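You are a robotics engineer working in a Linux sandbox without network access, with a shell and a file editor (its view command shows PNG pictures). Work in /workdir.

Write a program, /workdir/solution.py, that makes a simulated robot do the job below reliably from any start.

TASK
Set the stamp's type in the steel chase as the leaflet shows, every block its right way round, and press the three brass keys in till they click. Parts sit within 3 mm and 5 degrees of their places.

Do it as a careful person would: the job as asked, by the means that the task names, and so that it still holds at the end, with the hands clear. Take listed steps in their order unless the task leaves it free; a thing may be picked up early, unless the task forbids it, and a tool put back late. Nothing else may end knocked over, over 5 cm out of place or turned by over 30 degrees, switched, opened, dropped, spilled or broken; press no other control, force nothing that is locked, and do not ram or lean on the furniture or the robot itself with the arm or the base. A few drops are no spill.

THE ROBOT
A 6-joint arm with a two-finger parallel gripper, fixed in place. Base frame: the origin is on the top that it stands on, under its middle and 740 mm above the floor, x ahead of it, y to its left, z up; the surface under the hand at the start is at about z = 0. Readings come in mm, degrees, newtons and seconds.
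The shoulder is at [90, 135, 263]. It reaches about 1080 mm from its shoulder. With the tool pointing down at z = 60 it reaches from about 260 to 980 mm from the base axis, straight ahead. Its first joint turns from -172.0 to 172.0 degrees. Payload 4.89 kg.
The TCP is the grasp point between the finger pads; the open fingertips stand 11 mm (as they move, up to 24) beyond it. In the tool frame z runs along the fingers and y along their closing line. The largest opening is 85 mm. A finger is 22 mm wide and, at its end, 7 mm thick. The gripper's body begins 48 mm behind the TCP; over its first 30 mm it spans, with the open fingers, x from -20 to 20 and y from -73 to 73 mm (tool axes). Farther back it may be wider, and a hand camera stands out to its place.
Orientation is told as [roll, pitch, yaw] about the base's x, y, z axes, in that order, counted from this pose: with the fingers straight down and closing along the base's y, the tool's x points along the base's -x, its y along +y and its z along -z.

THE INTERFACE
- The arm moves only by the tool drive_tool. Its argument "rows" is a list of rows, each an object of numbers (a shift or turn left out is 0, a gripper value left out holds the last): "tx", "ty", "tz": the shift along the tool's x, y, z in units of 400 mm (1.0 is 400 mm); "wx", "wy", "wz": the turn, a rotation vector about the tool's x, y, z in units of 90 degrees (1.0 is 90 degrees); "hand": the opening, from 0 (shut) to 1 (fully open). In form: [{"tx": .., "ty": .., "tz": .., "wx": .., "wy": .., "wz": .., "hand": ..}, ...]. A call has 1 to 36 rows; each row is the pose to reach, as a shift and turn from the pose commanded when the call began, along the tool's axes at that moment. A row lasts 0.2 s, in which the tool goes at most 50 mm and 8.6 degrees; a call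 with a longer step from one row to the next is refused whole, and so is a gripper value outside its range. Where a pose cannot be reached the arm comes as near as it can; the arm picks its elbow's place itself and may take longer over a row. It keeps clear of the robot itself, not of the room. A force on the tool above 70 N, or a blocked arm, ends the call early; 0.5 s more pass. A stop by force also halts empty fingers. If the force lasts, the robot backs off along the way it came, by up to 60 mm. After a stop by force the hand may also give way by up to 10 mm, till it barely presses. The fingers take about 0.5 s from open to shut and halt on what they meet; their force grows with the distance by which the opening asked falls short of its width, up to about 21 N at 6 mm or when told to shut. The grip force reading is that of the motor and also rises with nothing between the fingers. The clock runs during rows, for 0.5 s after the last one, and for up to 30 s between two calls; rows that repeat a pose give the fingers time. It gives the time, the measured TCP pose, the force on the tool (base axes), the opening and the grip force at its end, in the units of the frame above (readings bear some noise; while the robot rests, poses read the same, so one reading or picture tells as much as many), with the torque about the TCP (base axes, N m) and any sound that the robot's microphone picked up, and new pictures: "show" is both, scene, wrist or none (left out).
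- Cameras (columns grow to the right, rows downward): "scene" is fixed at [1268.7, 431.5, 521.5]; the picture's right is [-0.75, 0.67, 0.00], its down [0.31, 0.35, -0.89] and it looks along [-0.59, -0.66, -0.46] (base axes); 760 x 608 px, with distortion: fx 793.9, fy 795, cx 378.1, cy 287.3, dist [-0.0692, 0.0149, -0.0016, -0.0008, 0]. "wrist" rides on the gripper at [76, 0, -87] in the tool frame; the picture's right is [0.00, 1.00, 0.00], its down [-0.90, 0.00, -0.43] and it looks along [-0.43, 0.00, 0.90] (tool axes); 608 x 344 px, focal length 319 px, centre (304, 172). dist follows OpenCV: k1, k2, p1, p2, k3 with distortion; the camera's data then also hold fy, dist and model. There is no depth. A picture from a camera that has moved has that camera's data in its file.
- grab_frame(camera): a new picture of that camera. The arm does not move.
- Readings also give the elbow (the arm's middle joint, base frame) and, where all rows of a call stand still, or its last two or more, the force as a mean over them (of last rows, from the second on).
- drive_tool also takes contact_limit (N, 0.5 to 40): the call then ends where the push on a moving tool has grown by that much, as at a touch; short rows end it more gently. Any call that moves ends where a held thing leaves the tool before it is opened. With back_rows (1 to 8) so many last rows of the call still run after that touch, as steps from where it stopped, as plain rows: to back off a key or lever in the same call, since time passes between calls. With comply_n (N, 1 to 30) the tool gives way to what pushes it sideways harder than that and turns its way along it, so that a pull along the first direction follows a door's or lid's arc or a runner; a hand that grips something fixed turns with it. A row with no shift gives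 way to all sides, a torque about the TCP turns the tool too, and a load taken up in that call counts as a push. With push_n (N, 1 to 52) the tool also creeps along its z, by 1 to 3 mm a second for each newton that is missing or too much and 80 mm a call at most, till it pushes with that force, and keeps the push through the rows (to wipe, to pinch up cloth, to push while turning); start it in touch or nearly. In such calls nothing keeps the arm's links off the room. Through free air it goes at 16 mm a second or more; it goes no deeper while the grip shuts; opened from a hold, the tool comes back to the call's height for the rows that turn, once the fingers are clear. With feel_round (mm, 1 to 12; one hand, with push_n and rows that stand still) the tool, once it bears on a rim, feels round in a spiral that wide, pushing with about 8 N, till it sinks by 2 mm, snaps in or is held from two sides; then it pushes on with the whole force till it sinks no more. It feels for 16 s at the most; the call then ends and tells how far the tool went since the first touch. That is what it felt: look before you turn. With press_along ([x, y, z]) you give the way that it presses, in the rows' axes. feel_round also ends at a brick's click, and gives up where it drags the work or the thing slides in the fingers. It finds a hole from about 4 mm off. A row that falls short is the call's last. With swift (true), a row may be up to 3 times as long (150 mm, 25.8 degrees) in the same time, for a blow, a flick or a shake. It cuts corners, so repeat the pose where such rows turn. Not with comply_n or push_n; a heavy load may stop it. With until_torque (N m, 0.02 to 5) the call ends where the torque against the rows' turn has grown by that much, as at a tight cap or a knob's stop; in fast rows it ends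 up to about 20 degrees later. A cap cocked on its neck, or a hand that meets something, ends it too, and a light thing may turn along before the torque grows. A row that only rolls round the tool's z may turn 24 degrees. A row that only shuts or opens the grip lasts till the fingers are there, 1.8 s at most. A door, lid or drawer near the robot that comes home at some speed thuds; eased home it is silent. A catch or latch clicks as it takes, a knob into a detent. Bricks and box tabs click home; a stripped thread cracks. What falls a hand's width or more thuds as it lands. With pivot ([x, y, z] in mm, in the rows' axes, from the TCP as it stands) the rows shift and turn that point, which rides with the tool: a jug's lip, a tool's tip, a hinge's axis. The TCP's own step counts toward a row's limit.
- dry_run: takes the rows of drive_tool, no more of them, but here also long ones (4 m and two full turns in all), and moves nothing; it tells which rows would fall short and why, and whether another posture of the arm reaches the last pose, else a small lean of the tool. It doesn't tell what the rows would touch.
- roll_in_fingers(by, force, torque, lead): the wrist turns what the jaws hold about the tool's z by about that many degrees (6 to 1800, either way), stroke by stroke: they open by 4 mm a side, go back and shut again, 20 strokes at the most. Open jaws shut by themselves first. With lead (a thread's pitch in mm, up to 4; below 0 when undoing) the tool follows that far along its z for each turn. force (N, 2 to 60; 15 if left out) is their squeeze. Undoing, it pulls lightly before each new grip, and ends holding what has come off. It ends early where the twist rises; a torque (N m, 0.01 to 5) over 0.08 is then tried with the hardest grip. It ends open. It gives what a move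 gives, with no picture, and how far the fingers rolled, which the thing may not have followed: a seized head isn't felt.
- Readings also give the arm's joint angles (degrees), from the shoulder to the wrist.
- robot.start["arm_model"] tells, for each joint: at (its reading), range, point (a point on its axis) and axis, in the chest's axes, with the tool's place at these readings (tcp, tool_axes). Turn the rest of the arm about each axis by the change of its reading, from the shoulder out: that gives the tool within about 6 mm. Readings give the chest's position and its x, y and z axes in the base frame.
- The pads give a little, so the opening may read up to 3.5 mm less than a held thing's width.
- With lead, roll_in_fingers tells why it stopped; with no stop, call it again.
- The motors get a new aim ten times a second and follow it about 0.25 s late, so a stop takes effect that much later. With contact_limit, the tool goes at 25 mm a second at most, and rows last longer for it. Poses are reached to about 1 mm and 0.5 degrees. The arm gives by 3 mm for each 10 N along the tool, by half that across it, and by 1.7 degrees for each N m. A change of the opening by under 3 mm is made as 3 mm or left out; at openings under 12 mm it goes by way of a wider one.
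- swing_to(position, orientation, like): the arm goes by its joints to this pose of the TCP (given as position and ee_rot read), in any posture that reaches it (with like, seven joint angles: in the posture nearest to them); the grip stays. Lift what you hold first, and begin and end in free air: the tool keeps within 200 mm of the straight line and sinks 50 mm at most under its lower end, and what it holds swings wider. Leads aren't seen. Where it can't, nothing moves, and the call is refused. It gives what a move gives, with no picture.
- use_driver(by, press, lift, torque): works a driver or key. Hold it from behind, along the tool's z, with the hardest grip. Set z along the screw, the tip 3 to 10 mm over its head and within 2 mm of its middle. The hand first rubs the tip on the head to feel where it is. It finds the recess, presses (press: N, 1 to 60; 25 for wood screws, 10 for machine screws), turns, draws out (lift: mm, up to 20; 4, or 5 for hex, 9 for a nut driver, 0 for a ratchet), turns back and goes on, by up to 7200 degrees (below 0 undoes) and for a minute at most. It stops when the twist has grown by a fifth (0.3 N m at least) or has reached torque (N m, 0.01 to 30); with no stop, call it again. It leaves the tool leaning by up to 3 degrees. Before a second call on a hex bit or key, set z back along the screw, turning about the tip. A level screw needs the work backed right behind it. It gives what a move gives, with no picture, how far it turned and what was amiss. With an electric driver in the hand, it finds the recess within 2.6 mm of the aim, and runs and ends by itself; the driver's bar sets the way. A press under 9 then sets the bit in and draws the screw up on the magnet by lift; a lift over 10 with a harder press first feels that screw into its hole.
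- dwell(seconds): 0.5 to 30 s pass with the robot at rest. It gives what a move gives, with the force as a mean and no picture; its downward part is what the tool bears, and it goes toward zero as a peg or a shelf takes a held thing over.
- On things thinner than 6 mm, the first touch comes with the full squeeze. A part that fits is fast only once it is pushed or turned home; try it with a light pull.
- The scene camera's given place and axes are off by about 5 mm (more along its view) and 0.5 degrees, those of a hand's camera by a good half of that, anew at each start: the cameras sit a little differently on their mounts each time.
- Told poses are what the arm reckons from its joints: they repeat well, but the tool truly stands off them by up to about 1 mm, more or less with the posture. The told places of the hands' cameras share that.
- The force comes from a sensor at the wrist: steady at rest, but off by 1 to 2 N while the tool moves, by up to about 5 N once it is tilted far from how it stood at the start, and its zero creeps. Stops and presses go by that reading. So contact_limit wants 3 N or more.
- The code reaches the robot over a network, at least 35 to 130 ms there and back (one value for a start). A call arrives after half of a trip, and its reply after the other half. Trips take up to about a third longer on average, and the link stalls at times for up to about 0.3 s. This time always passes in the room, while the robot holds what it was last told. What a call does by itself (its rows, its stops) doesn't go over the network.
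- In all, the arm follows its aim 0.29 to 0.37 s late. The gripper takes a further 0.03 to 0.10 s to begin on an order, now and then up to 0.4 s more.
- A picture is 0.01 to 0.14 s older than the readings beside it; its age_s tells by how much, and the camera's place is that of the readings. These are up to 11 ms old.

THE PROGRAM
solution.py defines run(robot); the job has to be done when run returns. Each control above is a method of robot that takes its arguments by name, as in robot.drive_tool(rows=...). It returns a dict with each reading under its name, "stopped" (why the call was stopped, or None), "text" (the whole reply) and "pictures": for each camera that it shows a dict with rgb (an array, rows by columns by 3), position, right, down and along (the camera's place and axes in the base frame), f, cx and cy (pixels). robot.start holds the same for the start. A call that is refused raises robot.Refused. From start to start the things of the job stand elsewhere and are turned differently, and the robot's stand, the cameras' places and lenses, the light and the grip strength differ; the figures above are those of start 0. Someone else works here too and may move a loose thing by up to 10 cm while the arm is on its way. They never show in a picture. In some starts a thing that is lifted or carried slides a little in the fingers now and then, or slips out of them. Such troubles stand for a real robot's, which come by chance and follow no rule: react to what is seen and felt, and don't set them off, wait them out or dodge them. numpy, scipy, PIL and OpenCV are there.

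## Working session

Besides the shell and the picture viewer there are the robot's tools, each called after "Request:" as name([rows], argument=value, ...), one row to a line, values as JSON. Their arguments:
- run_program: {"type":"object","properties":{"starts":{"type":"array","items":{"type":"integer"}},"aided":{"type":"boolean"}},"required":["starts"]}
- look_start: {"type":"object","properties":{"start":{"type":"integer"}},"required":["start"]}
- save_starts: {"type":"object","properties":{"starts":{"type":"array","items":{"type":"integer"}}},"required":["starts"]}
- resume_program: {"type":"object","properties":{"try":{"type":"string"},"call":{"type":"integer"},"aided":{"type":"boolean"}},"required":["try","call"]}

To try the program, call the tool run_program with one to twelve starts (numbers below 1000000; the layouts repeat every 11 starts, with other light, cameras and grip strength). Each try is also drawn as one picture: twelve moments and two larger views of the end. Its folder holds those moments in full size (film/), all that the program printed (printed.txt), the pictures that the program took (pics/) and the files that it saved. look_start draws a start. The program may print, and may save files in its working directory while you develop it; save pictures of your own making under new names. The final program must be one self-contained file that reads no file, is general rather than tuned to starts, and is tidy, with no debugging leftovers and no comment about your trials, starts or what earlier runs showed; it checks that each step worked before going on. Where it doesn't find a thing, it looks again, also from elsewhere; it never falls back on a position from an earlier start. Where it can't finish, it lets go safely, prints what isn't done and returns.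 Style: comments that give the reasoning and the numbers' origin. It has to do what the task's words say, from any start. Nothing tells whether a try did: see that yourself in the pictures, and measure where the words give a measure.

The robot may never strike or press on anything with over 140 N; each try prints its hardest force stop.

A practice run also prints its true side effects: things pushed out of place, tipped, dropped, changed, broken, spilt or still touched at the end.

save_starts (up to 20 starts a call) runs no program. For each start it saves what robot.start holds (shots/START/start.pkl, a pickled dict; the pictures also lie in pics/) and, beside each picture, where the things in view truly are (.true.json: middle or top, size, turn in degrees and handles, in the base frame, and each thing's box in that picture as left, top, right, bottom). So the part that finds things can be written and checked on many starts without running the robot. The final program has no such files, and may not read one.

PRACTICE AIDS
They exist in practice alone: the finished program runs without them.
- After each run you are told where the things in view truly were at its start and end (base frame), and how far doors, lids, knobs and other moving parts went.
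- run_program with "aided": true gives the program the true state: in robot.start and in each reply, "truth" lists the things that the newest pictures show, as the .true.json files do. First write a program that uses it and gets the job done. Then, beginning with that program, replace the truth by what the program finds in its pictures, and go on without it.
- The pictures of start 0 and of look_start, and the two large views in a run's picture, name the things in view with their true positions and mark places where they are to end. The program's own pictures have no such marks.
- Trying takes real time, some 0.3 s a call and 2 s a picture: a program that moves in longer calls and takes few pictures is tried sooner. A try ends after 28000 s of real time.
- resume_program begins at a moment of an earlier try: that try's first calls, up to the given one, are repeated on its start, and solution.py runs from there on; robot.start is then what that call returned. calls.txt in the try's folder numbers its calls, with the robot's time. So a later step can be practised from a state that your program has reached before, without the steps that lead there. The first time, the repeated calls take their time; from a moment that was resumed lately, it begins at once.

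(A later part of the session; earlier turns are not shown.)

View /workdir/v/a.png

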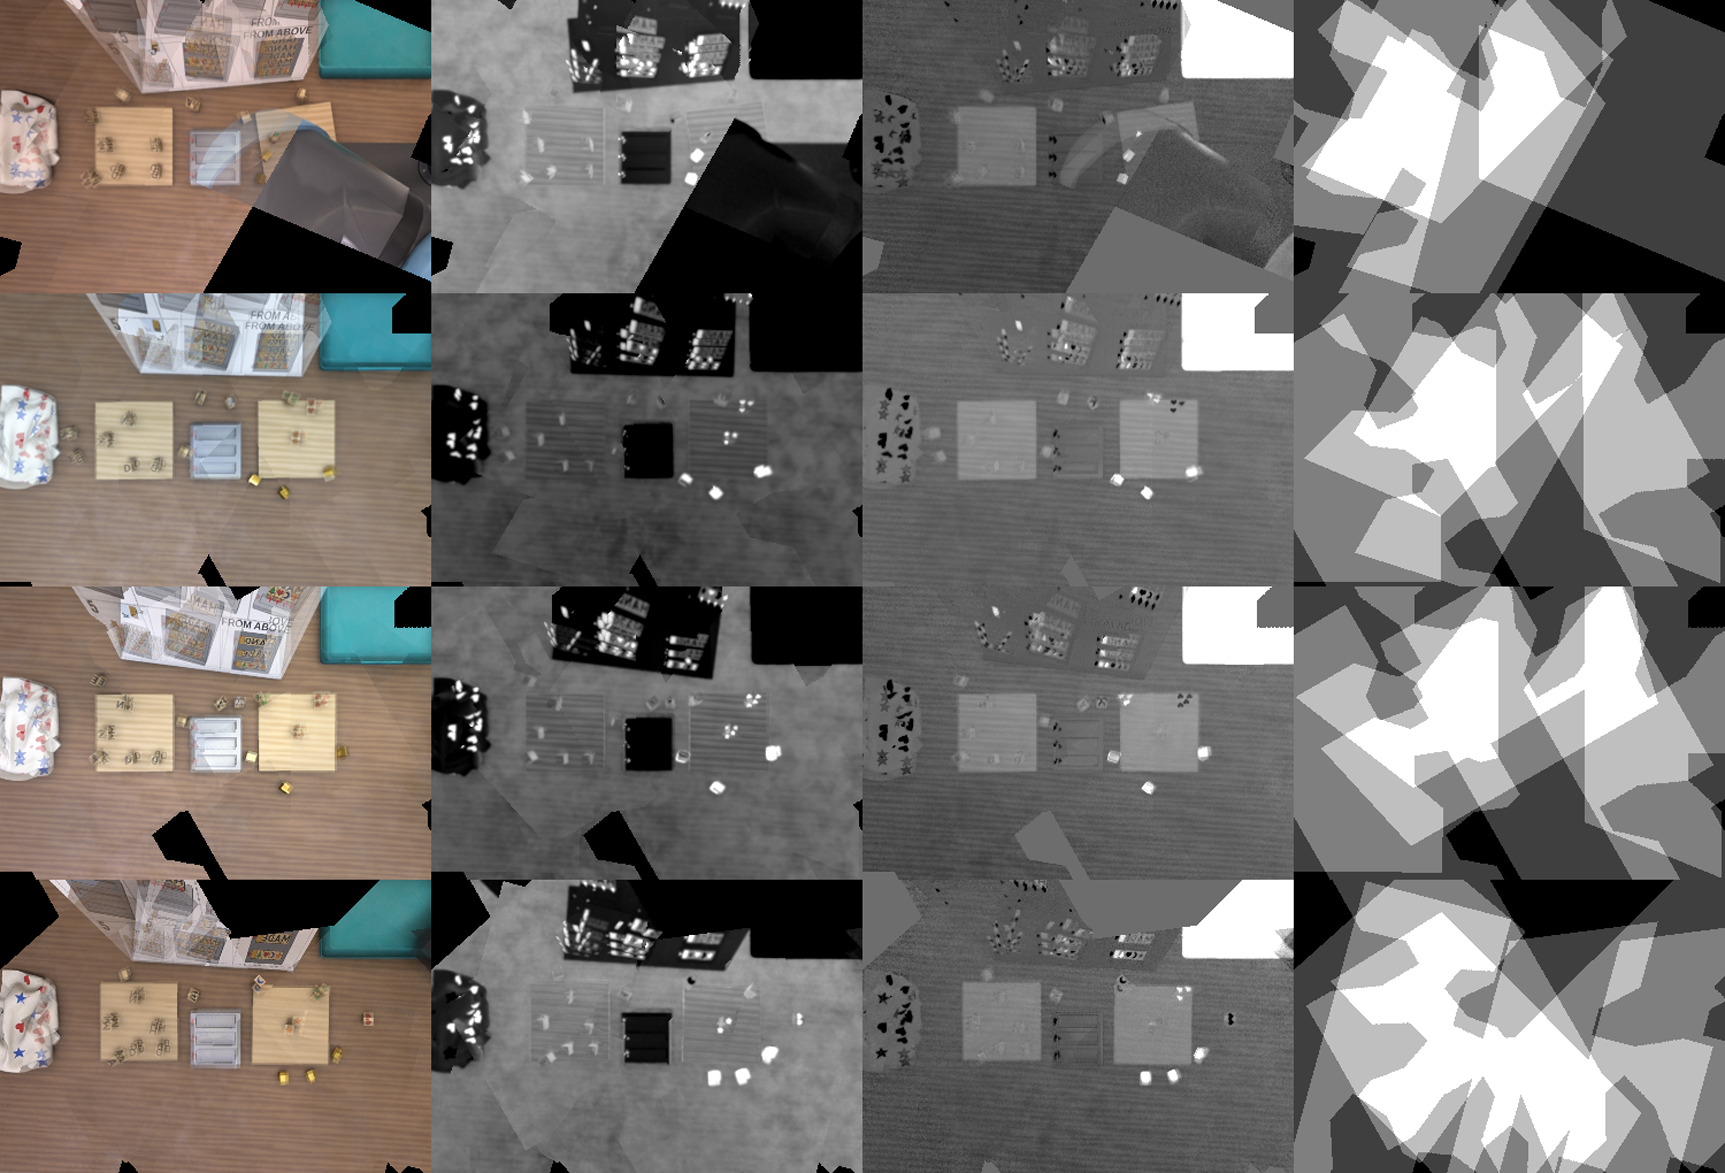

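```bash
cd /workdir && ls -la . src dev && cat dev/build.sh && cat src/10_head.py src/20_arm.py
```

```text
.:
total 80
drwxr-xr-x 10 agent agent  4096 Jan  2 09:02 .
drwxr-xr-x 22 root  root   4096 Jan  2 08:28 ..
drwxr-xr-x  2 agent agent  4096 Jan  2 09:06 __pycache__
drwxr-xr-x  2 agent agent  4096 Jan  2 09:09 dev
drwxr-xr-x  2 agent agent  4096 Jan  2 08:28 pics
drwxr-xr-x 15 agent agent  4096 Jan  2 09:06 runs
drwxr-xr-x 33 agent agent  4096 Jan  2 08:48 shots
-rw-r--r--  1 agent agent 36691 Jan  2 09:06 solution.py
drwxr-xr-x  2 agent agent  4096 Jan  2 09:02 src
drwxr-xr-x  3 agent agent  4096 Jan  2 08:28 start0
drwxr-xr-x  2 agent agent  4096 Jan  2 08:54 v

dev:
total 36
drwxr-xr-x  2 agent agent 4096 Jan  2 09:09 .
drwxr-xr-x 10 agent agent 4096 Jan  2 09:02 ..
-rw-r--r--  1 agent agent 3357 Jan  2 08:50 base.py
-rwxr-xr-x  1 agent agent  174 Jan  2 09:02 build.sh
-rw-r--r--  1 agent agent 2169 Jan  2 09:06 collect.py
-rw-r--r--  1 agent agent 1060 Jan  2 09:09 data.py
-rw-r--r--  1 agent agent  407 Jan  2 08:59 lib.py
-rw-r--r--  1 agent agent  631 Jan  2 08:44 mont.py
-rw-r--r--  1 agent agent 1459 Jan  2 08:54 tools.py

src:
total 56
drwxr-xr-x  2 agent agent  4096 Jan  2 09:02 .
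drwxr-xr-x 10 agent agent  4096 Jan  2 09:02 ..
-rw-r--r--  1 agent agent  4345 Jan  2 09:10 10_head.py
-rw-r--r--  1 agent agent  6634 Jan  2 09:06 20_arm.py
-rw-r--r--  1 agent agent 10448 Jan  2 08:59 30_view.py
-rw-r--r--  1 agent agent  4853 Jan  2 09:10 40_chase.py
-rw-r--r--  1 agent agent  8256 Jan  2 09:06 60_world.py
#!/bin/bash
# build.sh [extra dev file]: concatenates src into solution.py
cd /workdir; cat src/*.py $1 > solution.py; python3 -m py_compile solution.py && wc -l solution.py
"""Set the stamp's type in the steel chase and lock each row with its brass key.

The chase is found first and serves as the target on which the hand camera is
calibrated.  A survey then maps the table.  Every part is a small cuboid, so its
pose comes from fitting a cuboid's edges to close pictures from several sides.
A part that does not stand face up is turned over on a free patch of the table;
then it is taken from above, measured once more in the fingers, lowered into its
slot and slid up to its neighbour.  Lengths are in mm and angles in degrees.
"""
import itertools

import cv2
import numpy as np
from scipy import ndimage
from scipy.spatial.transform import Rotation

# ---------------------------------------------------------------- the job
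# Chase frame: x points away from the red marks, y is "up" in the leaflet, and
# z = 0 is the underside.  A part is the right way round when its own axes
# (x its width, y up the glyph, z out of the face) lie along these.  The rows
# are the leaflet's steps 2 to 4, each read from the closed end (mirror writing).
ROWS = (("H", "A", "N", "D"), ("M", "A", "D", "E"), ("star", "moon", "heart", "tree"))

# Sizes measured on close pictures of the parts.
WIDTH = {"H": 21.0, "A": 22.0, "N": 20.0, "D": 19.0, "M": 25.0, "E": 16.0,
         "star": 23.0, "moon": 18.0, "heart": 21.0, "tree": 20.0, "key": 16.0}
LENGTH = 24.0                       # every part, across the slot
BODY, RELIEF = 20.0, 3.0            # a block's wood, and the glyph raised on it
KEY_BODY, KEY_RIBS = 21.5, 0.5
CHASE = np.array([126.0, 138.0, 19.0])
SLOT_X, SLOT_WIDTH = (-49.5, 50.0), 25.0
SLOT_Y = (44.0, 0.0, -44.0)
SLOT_FLOOR = 8.0
MARK = np.array([[-60.2, 7.0], [-52.3, 0.0], [-60.2, -7.0]])    # red triangle of a slot
BOARD = np.array([200.0, 200.0, 9.0])
LEAFLET = np.array([430.0, 303.0])
LEAFLET_LEAN = 28.0                 # back from the vertical

EX, EY, EZ = np.eye(3)


class Trouble(Exception):
    """A step did not work; the caller looks again and tries anew, or gives up."""


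# ---------------------------------------------------------------- geometry
def unit(v):
    return v / np.maximum(np.linalg.norm(v, axis=-1, keepdims=True), 1e-9)


def dot(a, b):
    return np.sum(a * b, axis=-1)


def turn(axis, degrees=1.0):
    """Rotation matrix (or a stack of them) for axis * degrees."""
    vector = np.asarray(axis, float) * np.asarray(degrees, float)[..., None]
    return Rotation.from_rotvec(vector, degrees=True).as_matrix()


def turn_vector(rotation):
    return Rotation.from_matrix(rotation).as_rotvec(degrees=True)


def angle_between(a, b):
    return np.degrees(np.arccos(np.clip(dot(unit(a), unit(b)), -1, 1)))


def frame(place=(0, 0, 0), axes=np.eye(3)):
    """4 x 4 pose (or a stack of them)."""
    place, axes = np.asarray(place, float), np.asarray(axes, float)
    pose = np.zeros(np.broadcast_shapes(place.shape[:-1], axes.shape[:-2]) + (4, 4))
    pose[..., :3, :3], pose[..., :3, 3], pose[..., 3, 3] = axes, place, 1
    return pose


def flat_frame(x, y, z, yaw):
    return frame((x, y, z), turn(EZ, yaw))


def nudge(step):
    """Small motion from three shifts and a rotation vector."""
    return frame(step[:3], turn(step[3:6]))


def inverse(pose):
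    return np.linalg.inv(pose)


def carry(pose, points):
    """Points given in the pose's frame, in the frame outside."""
    points = np.asarray(points, float)
    if pose.ndim == 2:
        return points @ pose[:3, :3].T + pose[:3, 3]
    return points @ np.swapaxes(pose[:, :3, :3], 1, 2) + pose[:, None, :3, 3]


def yaw_of(pose):
    return np.degrees(np.arctan2(pose[1, 0], pose[0, 0]))


def grid(*axes):
    return np.array(list(itertools.product(*axes)), float)


CORNERS = grid((-0.5, 0.5), (-0.5, 0.5), (-0.5, 0.5))


class Box:
    """A cuboid: the pose of its middle, and its size."""

    def __init__(self, pose, size):
        self.pose, self.size = pose, np.asarray(size, float)

    @property
    def middle(self):
        return self.pose[:3, 3]

    def corners(self):
        return carry(self.pose, CORNERS * self.size)

    def distance(self, points):
        """Signed distance of points from the surface."""
        beyond = np.abs((points - self.middle) @ self.pose[:3, :3]) - self.size / 2
        return np.linalg.norm(np.maximum(beyond, 0), axis=-1) + np.minimum(beyond.max(-1), 0)


# ---------------------------------------------------------------- the arm
# Link sizes and joint ranges are those of robot.start["arm_model"], the ranges
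# with a margin, which also keeps the elbow and the wrist off their singular poses.
SHOULDER = np.array([60.0, 0.0, 263.0])
UPPER_ARM, FOREARM, SIDE_STEP, WRIST, TOOL = 425.0, 392.0, 134.0, 100.0, 242.1
JOINT_LOW = np.array([-165, -85, 11, -55, 22, -169])
JOINT_HIGH = np.array([165, 105, 161, 255, 158, 169])
DOWN = np.diag([-1.0, 1.0, -1.0])   # the tool's axes at ee_rot = 0
FULL_OPEN = 85.0
ROW_SHIFT, ROW_TURN = 45.0, 8.0     # just under what one row may take


def arm_plane(q1):
    """Outward and leftward directions of the plane in which the arm folds."""
    zero = np.zeros_like(q1)
    return (np.stack([np.cos(q1), np.sin(q1), zero], -1),
            np.stack([-np.sin(q1), np.cos(q1), zero], -1))


def joints_for(pose):
    """The six joint angles, elbow up, for a tool pose or a stack of them."""
    x, z = pose[..., :3, 0], pose[..., :3, 2]
    centre = pose[..., :3, 3] - TOOL * z - SHOULDER
    radius = np.maximum(np.hypot(centre[..., 0], centre[..., 1]), SIDE_STEP)
    q1 = np.arctan2(centre[..., 1], centre[..., 0]) - np.arcsin(SIDE_STEP / radius)
    out, left = arm_plane(q1)
    link = unit(np.cross(z, left))
    u, v = dot(centre - WRIST * link, out), (centre - WRIST * link)[..., 2]
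    q3 = np.arccos(np.clip((u * u + v * v - UPPER_ARM ** 2 - FOREARM ** 2) / (2 * UPPER_ARM * FOREARM), -1, 1))
    q2 = np.arctan2(u, v) - np.arctan2(FOREARM * np.sin(q3), UPPER_ARM + FOREARM * np.cos(q3))
    q4 = q2 + q3 + np.arctan2(link[..., 2], dot(link, out))
    q5 = np.arccos(np.clip(dot(left, z), -1, 1))
    q6 = np.arctan2(dot(np.cross(-link, x), z), dot(-link, x))
    return np.degrees(np.stack([q1, q2, q3, q4, q5, q6], -1))


def arm_at(joints):
    """Tool poses for a stack of joint angles, and the chain of points from elbow to wrist."""
    q = np.radians(joints).T[..., None]
    out, left = arm_plane(q[0, :, 0])
    elbow = SHOULDER + UPPER_ARM * (out * np.sin(q[1]) + EZ * np.cos(q[1]))
    cuff = elbow + FOREARM * (out * np.sin(q[1] + q[2]) + EZ * np.cos(q[1] + q[2]))
    link = out * np.cos(q[3] - q[1] - q[2]) + EZ * np.sin(q[3] - q[1] - q[2])
    knuckle = cuff + SIDE_STEP * left
    centre = knuckle + WRIST * link
    z = left * np.cos(q[4]) + np.cross(left, link) * np.sin(q[4])
    x = -link * np.cos(q[5]) - np.cross(z, link) * np.sin(q[5])
    return frame(centre + TOOL * z, np.stack([x, np.cross(z, x), z], -1)), (elbow, cuff, knuckle, centre)


def joint_path(stops, share):
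    """Tool poses through a series of joint angles, spaced by `share` of a full row."""
    joints = np.concatenate([np.linspace(a, b, int(np.abs(b - a).max() / 0.5) + 2)
                             for a, b in zip(stops, stops[1:])])
    poses = arm_at(joints)[0]
    spin = np.linalg.norm(turn_vector(np.swapaxes(poses[:-1, :3, :3], 1, 2) @ poses[1:, :3, :3]), axis=1)
    shift = np.linalg.norm(np.diff(poses[:, :3, 3], axis=0), axis=1)
    rows = np.r_[0, np.cumsum(np.maximum(shift / ROW_SHIFT, spin / ROW_TURN))]
    marks = np.linspace(0, rows[-1], int(rows[-1] / share) + 2)[1:]
    return arm_at(np.stack([np.interp(marks, rows, q) for q in joints.T], 1))[0]


def reachable(pose):
    joints = joints_for(pose)
    return np.all((joints > JOINT_LOW) & (joints < JOINT_HIGH), axis=-1)


def fingertip(gap):
    """How far the fingertips stand beyond the TCP: they swing on 57.5 mm links,
    which gives the stated 11 mm when open and 24 mm when nearly shut."""
    return np.sqrt(57.5 ** 2 - (gap / 2 - 5.5) ** 2) - 33.0


class Arm:
    """drive_tool in terms of base-frame poses."""

    def __init__(self, robot):
        self.robot = robot
        self.reply = robot.start
        self.aim = self.pose
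        self.opening = self.gap

    @property
    def pose(self):
        axes = Rotation.from_euler("xyz", self.reply["ee_rot"], degrees=True).as_matrix()
        return frame(self.reply["position"], axes @ DOWN)

    @property
    def gap(self):
        return self.reply["finger_gap"]

    @property
    def force(self):
        return np.array(self.reply.get("mean force", self.reply["ft_force"]), float)

    def drive(self, poses, opening=None, show=None, **options):
        """Run through the poses, one row each; gives the reason of a stop, or None."""
        poses = list(poses)
        if opening is not None:
            self.opening = opening
        while poses:
            rows, start = [], inverse(self.aim)
            while poses and len(rows) < 36:
                step = start @ poses[0]
                spin = turn_vector(step[:3, :3])
                if np.linalg.norm(spin) > 160:      # a rotation vector wraps at 180
                    break
                self.aim = poses.pop(0)
                values = [*step[:3, 3] / 400, *spin / 90, np.clip(self.opening / FULL_OPEN, 0, 1)]
                rows.append(dict(zip(("tx", "ty", "tz", "wx", "wy", "wz", "hand"), map(float, values))))
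            pictures = {"show": show} if show and not poses else {}
            self.reply = self.robot.drive_tool(rows=rows, **pictures, **options)
            # After a stop or a row that fell short, the arm's aim is where it stands.
            miss = inverse(self.aim) @ self.pose
            short = np.linalg.norm(miss[:3, 3]) > 4 or np.linalg.norm(turn_vector(miss[:3, :3])) > 2
            if self.reply["stopped"] or short:
                self.aim = self.pose
                return self.reply["stopped"] or "fell short"
        return None

    def line(self, goal, step=ROW_SHIFT, rest=0, **options):
        """Straight to the goal in rows of at most `step`, then `rest` rows standing still."""
        shift = goal[:3, 3] - self.aim[:3, 3]
        spin = turn_vector(goal[:3, :3] @ self.aim[:3, :3].T)
        count = int(max(np.linalg.norm(shift) / step, np.linalg.norm(spin) / ROW_TURN)) + 1
        part = np.minimum(np.arange(1, count + rest + 1) / count, 1)
        poses = frame(self.aim[:3, 3] + part[:, None] * shift, turn(spin, part) @ self.aim[:3, :3])
        return self.drive(poses, **options)

    def shift(self, by, **options):
        return self.line(frame(by) @ self.aim, **options)

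    def grip(self, opening, **options):
        """Three rows cover the fingers' 0.5 s of travel and their late start."""
        return self.drive([self.aim] * 3, opening, **options)

    def settle(self, goal, **options):
        """Go by the measured rest of the way, which takes out the tracking error."""
        self.aim = self.pose
        return self.line(goal, step=10, rest=2, **options)
```

```bash
cd /workdir && cat src/30_view.py src/40_chase.py
```

```text
# ---------------------------------------------------------------- pictures
# The hand camera in the tool frame, as stated: x right, y down, z along the view.
CAMERA = frame((76, 0, -87), np.array([[0, 1, 0], [-0.9028, 0, -0.43], [-0.43, 0, 0.9028]]).T)


class Mount:
    """How the hand camera truly sits, against the place that is told for it."""

    def __init__(self):
        self.error = np.eye(4)


class View:
    """One picture with its camera.  `mount` and `gap` are given for the hand camera."""

    def __init__(self, picture, mount=None, gap=None):
        self.data, self.mount, self.gap = picture, mount or Mount(), gap
        self.rgb = np.ascontiguousarray(picture["rgb"])
        axes = np.stack([picture["right"], picture["down"], picture["along"]], 1)
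        self.told = frame(picture["position"], Rotation.from_matrix(axes).as_matrix())
        self.open = np.ones(self.rgb.shape[:2], np.uint8)
        if gap is not None:
            self.mask_fingers()

    @property
    def pose(self):
        return self.told @ self.mount.error

    @property
    def eye(self):
        return self.pose[:3, 3]

    @property
    def tool(self):
        return self.told @ inverse(CAMERA)

    def mask_fingers(self):
        """Blank the pads and their links, 3 mm oversize for the mount's error."""
        inner, tip = self.gap / 2 - 2, fingertip(self.gap)
        for side in (-1, 1):
            for spans in (((-14, 14), (inner, inner + 17), (tip - 40, tip + 3)),
                          ((-22, 22), (inner - 6, inner + 38), (tip - 65, tip - 33))):
                outline = self.project(carry(self.tool, grid(*spans) * (1, side, 1)))
                cv2.fillConvexPoly(self.open, cv2.convexHull(outline.astype(np.int32)), 0)

    def project(self, points, pose=None):
        """Pixels of base-frame points; those behind the camera land far outside."""
        pose, c = self.pose if pose is None else pose, self.data
        local = (np.asarray(points, float) - pose[:3, 3]) @ pose[:3, :3]
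        depth = np.maximum(local[..., 2], 1e-3)
        x, y = np.clip(local[..., 0] / depth, -2, 2), np.clip(local[..., 1] / depth, -2, 2)
        if c.get("dist") is not None:
            k1, k2, p1, p2, k3 = c["dist"]
            r = x * x + y * y
            gain = 1 + r * (k1 + r * (k2 + r * k3))
            x, y = (x * gain + 2 * p1 * x * y + p2 * (r + 2 * x * x),
                    y * gain + 2 * p2 * x * y + p1 * (r + 2 * y * y))
        return np.stack([x * c["f"] + c["cx"] - 0.5, y * c.get("fy", c["f"]) + c["cy"] - 0.5], -1)

    def shows(self, pixels):
        """Which pixels lie in the picture and clear of the fingers."""
        return sample(self.open, pixels, cv2.INTER_NEAREST, cv2.BORDER_CONSTANT) > 0

    def colours(self, points):
        """Colours at base-frame points, and whether they are in sight."""
        pixels = self.project(points)
        return sample(self.rgb, pixels).astype(np.float32), self.shows(pixels)

    def contrast(self):
        """Brightness and two colour differences, each relative to the brightness around.
        Steps in them mark edges alike in shade and in glare."""
        rgb = self.rgb.astype(np.float32)
        r, g, b = np.moveaxis(rgb, -1, 0)
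        around = cv2.GaussianBlur(rgb.mean(-1), (0, 0), 14) + 12
        return np.stack([(r + g + b) / 3, 0.8 * (r - b), 0.8 * (2 * g - r - b)], -1) / around[..., None]


def sample(image, pixels, interpolation=cv2.INTER_LINEAR, border=cv2.BORDER_REPLICATE):
    """The image at pixels of any shape (..., 2).  remap wants sides under 32767."""
    flat = pixels.reshape(-1, 2).astype(np.float32)
    block = np.resize(flat, (len(flat) // 1024 + 1, 1024, 2))
    found = cv2.remap(image, block, None, interpolation, borderMode=border)
    return found.reshape((-1,) + image.shape[2:])[:len(flat)].reshape(pixels.shape[:-1] + image.shape[2:])


def warmth(rgb):
    """log(red / blue): about 0 on steel, paper and walls, 0.45 on wood, over 1 on brass."""
    return np.log((rgb[..., 0] + 8) / (rgb[..., 2] + 8))


def yellowness(rgb):
    """Green against red and blue: the table lies 0.1 below the pale wood, brass 0.3 above."""
    return np.log(rgb[..., 1] + 8) - 0.5 * np.log((rgb[..., 0] + 8) * (rgb[..., 2] + 8))


def ramp(value, low, high):
    return np.clip((value - low) / (high - low), 0, 1)


def blur(image, sigma):
    return cv2.GaussianBlur(np.asarray(image, np.float32), (0, 0), sigma)


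class Sheet:
    """A raster on the xy plane of a pose, to look at that plane from straight above."""

    def __init__(self, pose, half_x, half_y, cell):
        self.pose, self.cell = pose, cell
        self.half = np.array([round(half_x / cell), round(half_y / cell)])
        x, y = np.meshgrid(*[np.arange(-n, n + 1) * cell for n in self.half])
        self.local = np.stack([x, y, 0 * x], -1)
        self.points = carry(pose, self.local)

    def pixels(self, points):
        return carry(inverse(self.pose), points)[..., :2] / self.cell + self.half

    def stencil(self, polygons, yaw, reach):
        """Averaging kernel for polygons turned by yaw; `reach` is its half size."""
        half = int(reach / self.cell)
        kernel = np.zeros((2 * half + 1, 2 * half + 1), np.uint8)
        for polygon in polygons:
            corners = np.asarray(polygon) @ turn(EZ, yaw)[:2, :2].T / self.cell + half
            cv2.fillPoly(kernel, [np.round(corners * 16).astype(np.int32)], 255, cv2.LINE_AA, 4)
        return kernel.astype(np.float32) / kernel.sum()

    def average(self, image, polygons, yaw, reach):
        return cv2.filter2D(np.asarray(image, np.float32), -1, self.stencil(polygons, yaw, reach),
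                            borderType=cv2.BORDER_CONSTANT)

    def best_pose(self, score_at, yaws):
        """The best score over all cells and yaws, and the pose that has it."""
        best = (-np.inf, None)
        for yaw in yaws:
            _, score, _, (column, row) = cv2.minMaxLoc(np.asarray(score_at(yaw), np.float32))
            if score > best[0]:
                best = (score, self.pose @ flat_frame(*self.local[row, column], yaw))
        return best


def rectangle(x0, x1, y0, y1):
    return np.array([[x0, y0], [x1, y0], [x1, y1], [x0, y1]], float)


# ---------------------------------------------------------------- fitting edges
EDGE_STEP = 0.5     # px between the samples across an edge
FAINT_EDGE = 0.02   # contrast per px at which an edge counts half: twice the wood's grain


def find_edges(contrast, start, end, reach, darker):
    """Look across each stretch start-end (pixels) for the nearest clear step.
    Gives the stretches' normals, the steps' offsets along them, and their strengths.
    Where `darker` is not 0, only a step that darkens that way along the normal counts."""
    along = end - start
    normal = unit(along[:, ::-1] * (1, -1))
    count = int(np.ceil(reach / EDGE_STEP)) + 4
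    offsets = np.arange(-count, count + 1) * EDGE_STEP
    spots = start[:, None] + along[:, None] * np.linspace(0.05, 0.95, 7)[:, None]
    profile = sample(contrast, spots[:, :, None] + normal[:, None, None] * offsets[:, None]).mean(1)
    slope = ndimage.gaussian_filter1d(profile, 1.2, axis=1, order=1, mode="nearest") / EDGE_STEP
    strength = np.linalg.norm(slope, axis=-1) * (slope[..., 0] * darker[:, None] <= 0)
    before, here, after = strength[:, :-2], strength[:, 1:-1], strength[:, 2:]
    near = np.exp(-0.5 * (offsets[1:-1] / (0.7 * reach)) ** 2) * (np.abs(offsets[1:-1]) <= reach + EDGE_STEP)
    merit = (here > before) & (here >= after)
    merit = merit * near * here / (here + 2 * FAINT_EDGE)
    rows, best = np.arange(len(start)), merit.argmax(1)
    before, here, after = before[rows, best], here[rows, best], after[rows, best]
    vertex = 0.5 * (before - after) / np.minimum(before - 2 * here + after, -1e-6)
    return normal, offsets[1:-1][best] + np.clip(vertex, -1, 1) * EDGE_STEP, here * (merit[rows, best] > 0)


def fit_edges(views, contrasts, edges, place, guess, spread, reaches):
    """Least squares of a model's edges against the pictures.

    edges(x, view) gives the stretches in sight (n, 2, 3) with their weights and polarity;
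    place(x, view, points) takes such points to pixels; `spread` is how far each
    parameter may stray from `guess`.  The search narrows through `reaches` (px).
    Gives the parameters and the share of the edges that the pictures bear out."""
    guess = np.asarray(guess, float)
    x, spread, support = guess.copy(), np.asarray(spread, float), 0.0
    for reach in reaches:
        slopes, misses, weights, total = [], [], [], 1e-9
        for view, contrast in zip(views, contrasts):
            ends, weight, darker = edges(x, view)
            pixels = place(x, view, ends)
            keep = view.shows(pixels).all(1) & (weight > 0)
            if not keep.any():
                continue
            pixels, weight, middles = pixels[keep], weight[keep], ends[keep].mean(1)
            normal, offset, strength = find_edges(contrast, pixels[:, 0], pixels[:, 1], reach, darker[keep])
            here = place(x, view, middles)
            slopes.append(np.stack([dot(place(x + 0.01 * e, view, middles) - here, normal) / 0.01
                                    for e in np.eye(len(x))], 1))
            misses.append(offset)
            weights.append(weight * strength ** 2 / (strength ** 2 + FAINT_EDGE ** 2))
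            total += weight.sum()
        if not slopes:
            return x, 0.0
        slopes, misses, weights = map(np.concatenate, (slopes, misses, weights))
        step = np.zeros_like(x)
        for scale in (reach, reach / 2, reach / 3, reach / 3):
            # Cauchy weights shed stray edges; a good one is taken to be right to 0.4 px.
            robust = weights / (1 + ((misses - slopes @ step) / scale) ** 2) / 0.4 ** 2
            step = np.linalg.solve(slopes.T @ (slopes * robust[:, None]) + np.diag(spread ** -2),
                                   slopes.T @ (robust * misses) + (guess - x) / spread ** 2)
        x += step
        support = np.sum(weights * np.exp(-0.5 * ((misses - slopes @ step) / 0.7) ** 2)) / total
    return x, support


def split(start, end, pieces, trim):
    """Stretches (n, 2, 3) along an edge, short of its ends by the share `trim`."""
    cuts = np.linspace(trim, 1 - trim, pieces + 1)[:, None]
    points = np.asarray(start) * (1 - cuts) + np.asarray(end) * cuts
    return np.stack([points[:-1], points[1:]], 1)


# ---------------------------------------------------------------- the chase
def chase_hints(view):
    """Places that may be the chase, best first: a grey patch of its size with wood all round.
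    The ring lies well out, as a low camera smears the chase's side over the table."""
    sheet = Sheet(frame((200, 0, CHASE[2] / 2)), 950, 1100, 6.0)
    rgb, seen = view.colours(sheet.points)
    warm = warmth(rgb)
    wood = np.percentile(warm[seen], 85) if seen.any() else 0.0
    grey = ramp(blur(warm, 0.7), wood - 0.2, wood - 0.38) * seen
    white = ramp(rgb.mean(-1) / np.median(rgb.mean(-1)[seen & (warm > wood - 0.15)]), 1.2, 1.7)
    inside = sheet.average(grey * (1 - 0.6 * white), [rectangle(-50, 50, -50, 50)], 0, 80)
    ring = [sheet.average(np.where(seen, grey, 0.4), [rectangle(115, 150, -55, 55)], yaw, 170)
            for yaw in range(0, 360, 45)]
    ring = np.sort(ring, axis=0)
    score = (inside - 0.5 * ring[-2] - ring.mean(0)) * (np.linalg.norm(sheet.points, axis=-1) < 1050)
    peaks = (score == ndimage.maximum_filter(score, 25)) & (score > 0.1)
    return list(sheet.points[peaks][np.argsort(-score[peaks])][:3])


def spot_chase(view, near):
    """The chase's rough pose from one picture: grey inside its outline, red at its marks."""
    sheet = Sheet(frame((near[0], near[1], CHASE[2])), 260, 260, 2.0)
    rgb, seen = view.colours(sheet.points)
    if seen.mean() < 0.05:
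        return None
    wood = np.percentile(warmth(rgb)[seen], 80)
    grey = np.where(seen, ramp(warmth(rgb), wood - 0.18, wood - 0.33), 0.4)
    red = ramp(np.log((rgb[..., 0] + 8) / (rgb[..., 1] + 8)), 0.4, 0.7) * seen
    x, y = CHASE[:2] / 2
    ring = [rectangle(-x, x, y + 6, y + 16), rectangle(-x, x, -y - 16, -y - 6),
            rectangle(x + 6, x + 16, -y, y), rectangle(-x - 16, -x - 6, -y, y)]

    def score(yaw):
        return (sheet.average(grey, [rectangle(-x, x, -y, y)], yaw, 110) - sheet.average(grey, ring, yaw, 110)
                + sheet.average(red, [MARK + (0, row) for row in SLOT_Y], yaw, 110))

    _, pose = sheet.best_pose(score, range(0, 360, 6))
    best, pose = sheet.best_pose(score, yaw_of(pose) + np.arange(-4, 5))
    return pose @ frame((0, 0, -CHASE[2])) if best > 0.6 else None


def chase_edges():
    """Stretches on the chase's top: outline, slot rims and marks.  A rim also has the
    normal of the wall under it."""
    outlines = [(rectangle(*np.outer(CHASE[:2], (-0.5, 0.5)).ravel()), 0.06, False)]
    outlines += [(rectangle(*SLOT_X, row - SLOT_WIDTH / 2, row + SLOT_WIDTH / 2), 0.04, True) for row in SLOT_Y]
    outlines += [(MARK + (0, row), 0.2, False) for row in SLOT_Y]
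    ends, walls = [], []
    for outline, trim, rim in outlines:
        corners = np.c_[outline, np.full(len(outline), CHASE[2])]
        for a, b in zip(corners, np.roll(corners, -1, 0)):
            ends.append(split(a, b, max(1, int(np.linalg.norm(b - a) / 11)), trim))
            walls += [np.cross(EZ, unit(b - a)) * rim] * len(ends[-1])
    return np.concatenate(ends), np.array(walls)


CHASE_EDGES, CHASE_WALLS = chase_edges()


def hidden_by(boxes, eye, points):
    """Which points lie behind one of the boxes (grown by 1 mm), seen from the eye."""
    hidden = np.zeros(points.shape[:-1], bool)
    for box in boxes:
        back = inverse(box.pose)
        start, way = carry(back, points), carry(back, eye) - carry(back, points) + 1e-9
        a, b = (-box.size / 2 - 1 - start) / way, (box.size / 2 + 1 - start) / way
        hidden |= np.maximum(np.minimum(a, b).max(-1), 0) < np.minimum(np.maximum(a, b).min(-1), 1)
    return hidden


def fit_chase(views, pose, reaches, cover=(), calibrate=False):
    """Refine the chase's pose, leaving out what the boxes in `cover` hide.  With
    `calibrate`, the camera's mount is solved for too.  Gives pose, mount error, support."""
    error = views[0].mount.error

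    def chase_at(x):
        return pose @ flat_frame(*x[:4])

    def error_at(x):
        return error @ nudge(x[4:]) if calibrate else error

    def edges(x, view):
        middles = CHASE_EDGES.mean(1)
        sight = unit(carry(inverse(chase_at(x)), view.eye) - middles)
        rim = CHASE_WALLS.any(1)
        # Top and floor shine alike, so a rim shows only by the dark wall under it.
        weight = np.where(rim, ramp(dot(sight, CHASE_WALLS), 0.1, 0.25), 1.0)
        weight *= ~hidden_by(cover, view.eye, carry(chase_at(x), CHASE_EDGES)).any(1)
        return CHASE_EDGES, weight, rim * 1.0

    def place(x, view, points):
        return view.project(carry(chase_at(x), points), view.told @ error_at(x))

    spread = [20, 20, 2, 10] + ([4, 4, 7, 0.6, 0.6, 0.6] if calibrate else [])
    x, support = fit_edges(views, [v.contrast() for v in views], edges, place,
                           np.zeros(len(spread)), spread, reaches)
    return chase_at(x), error_at(x), support
```

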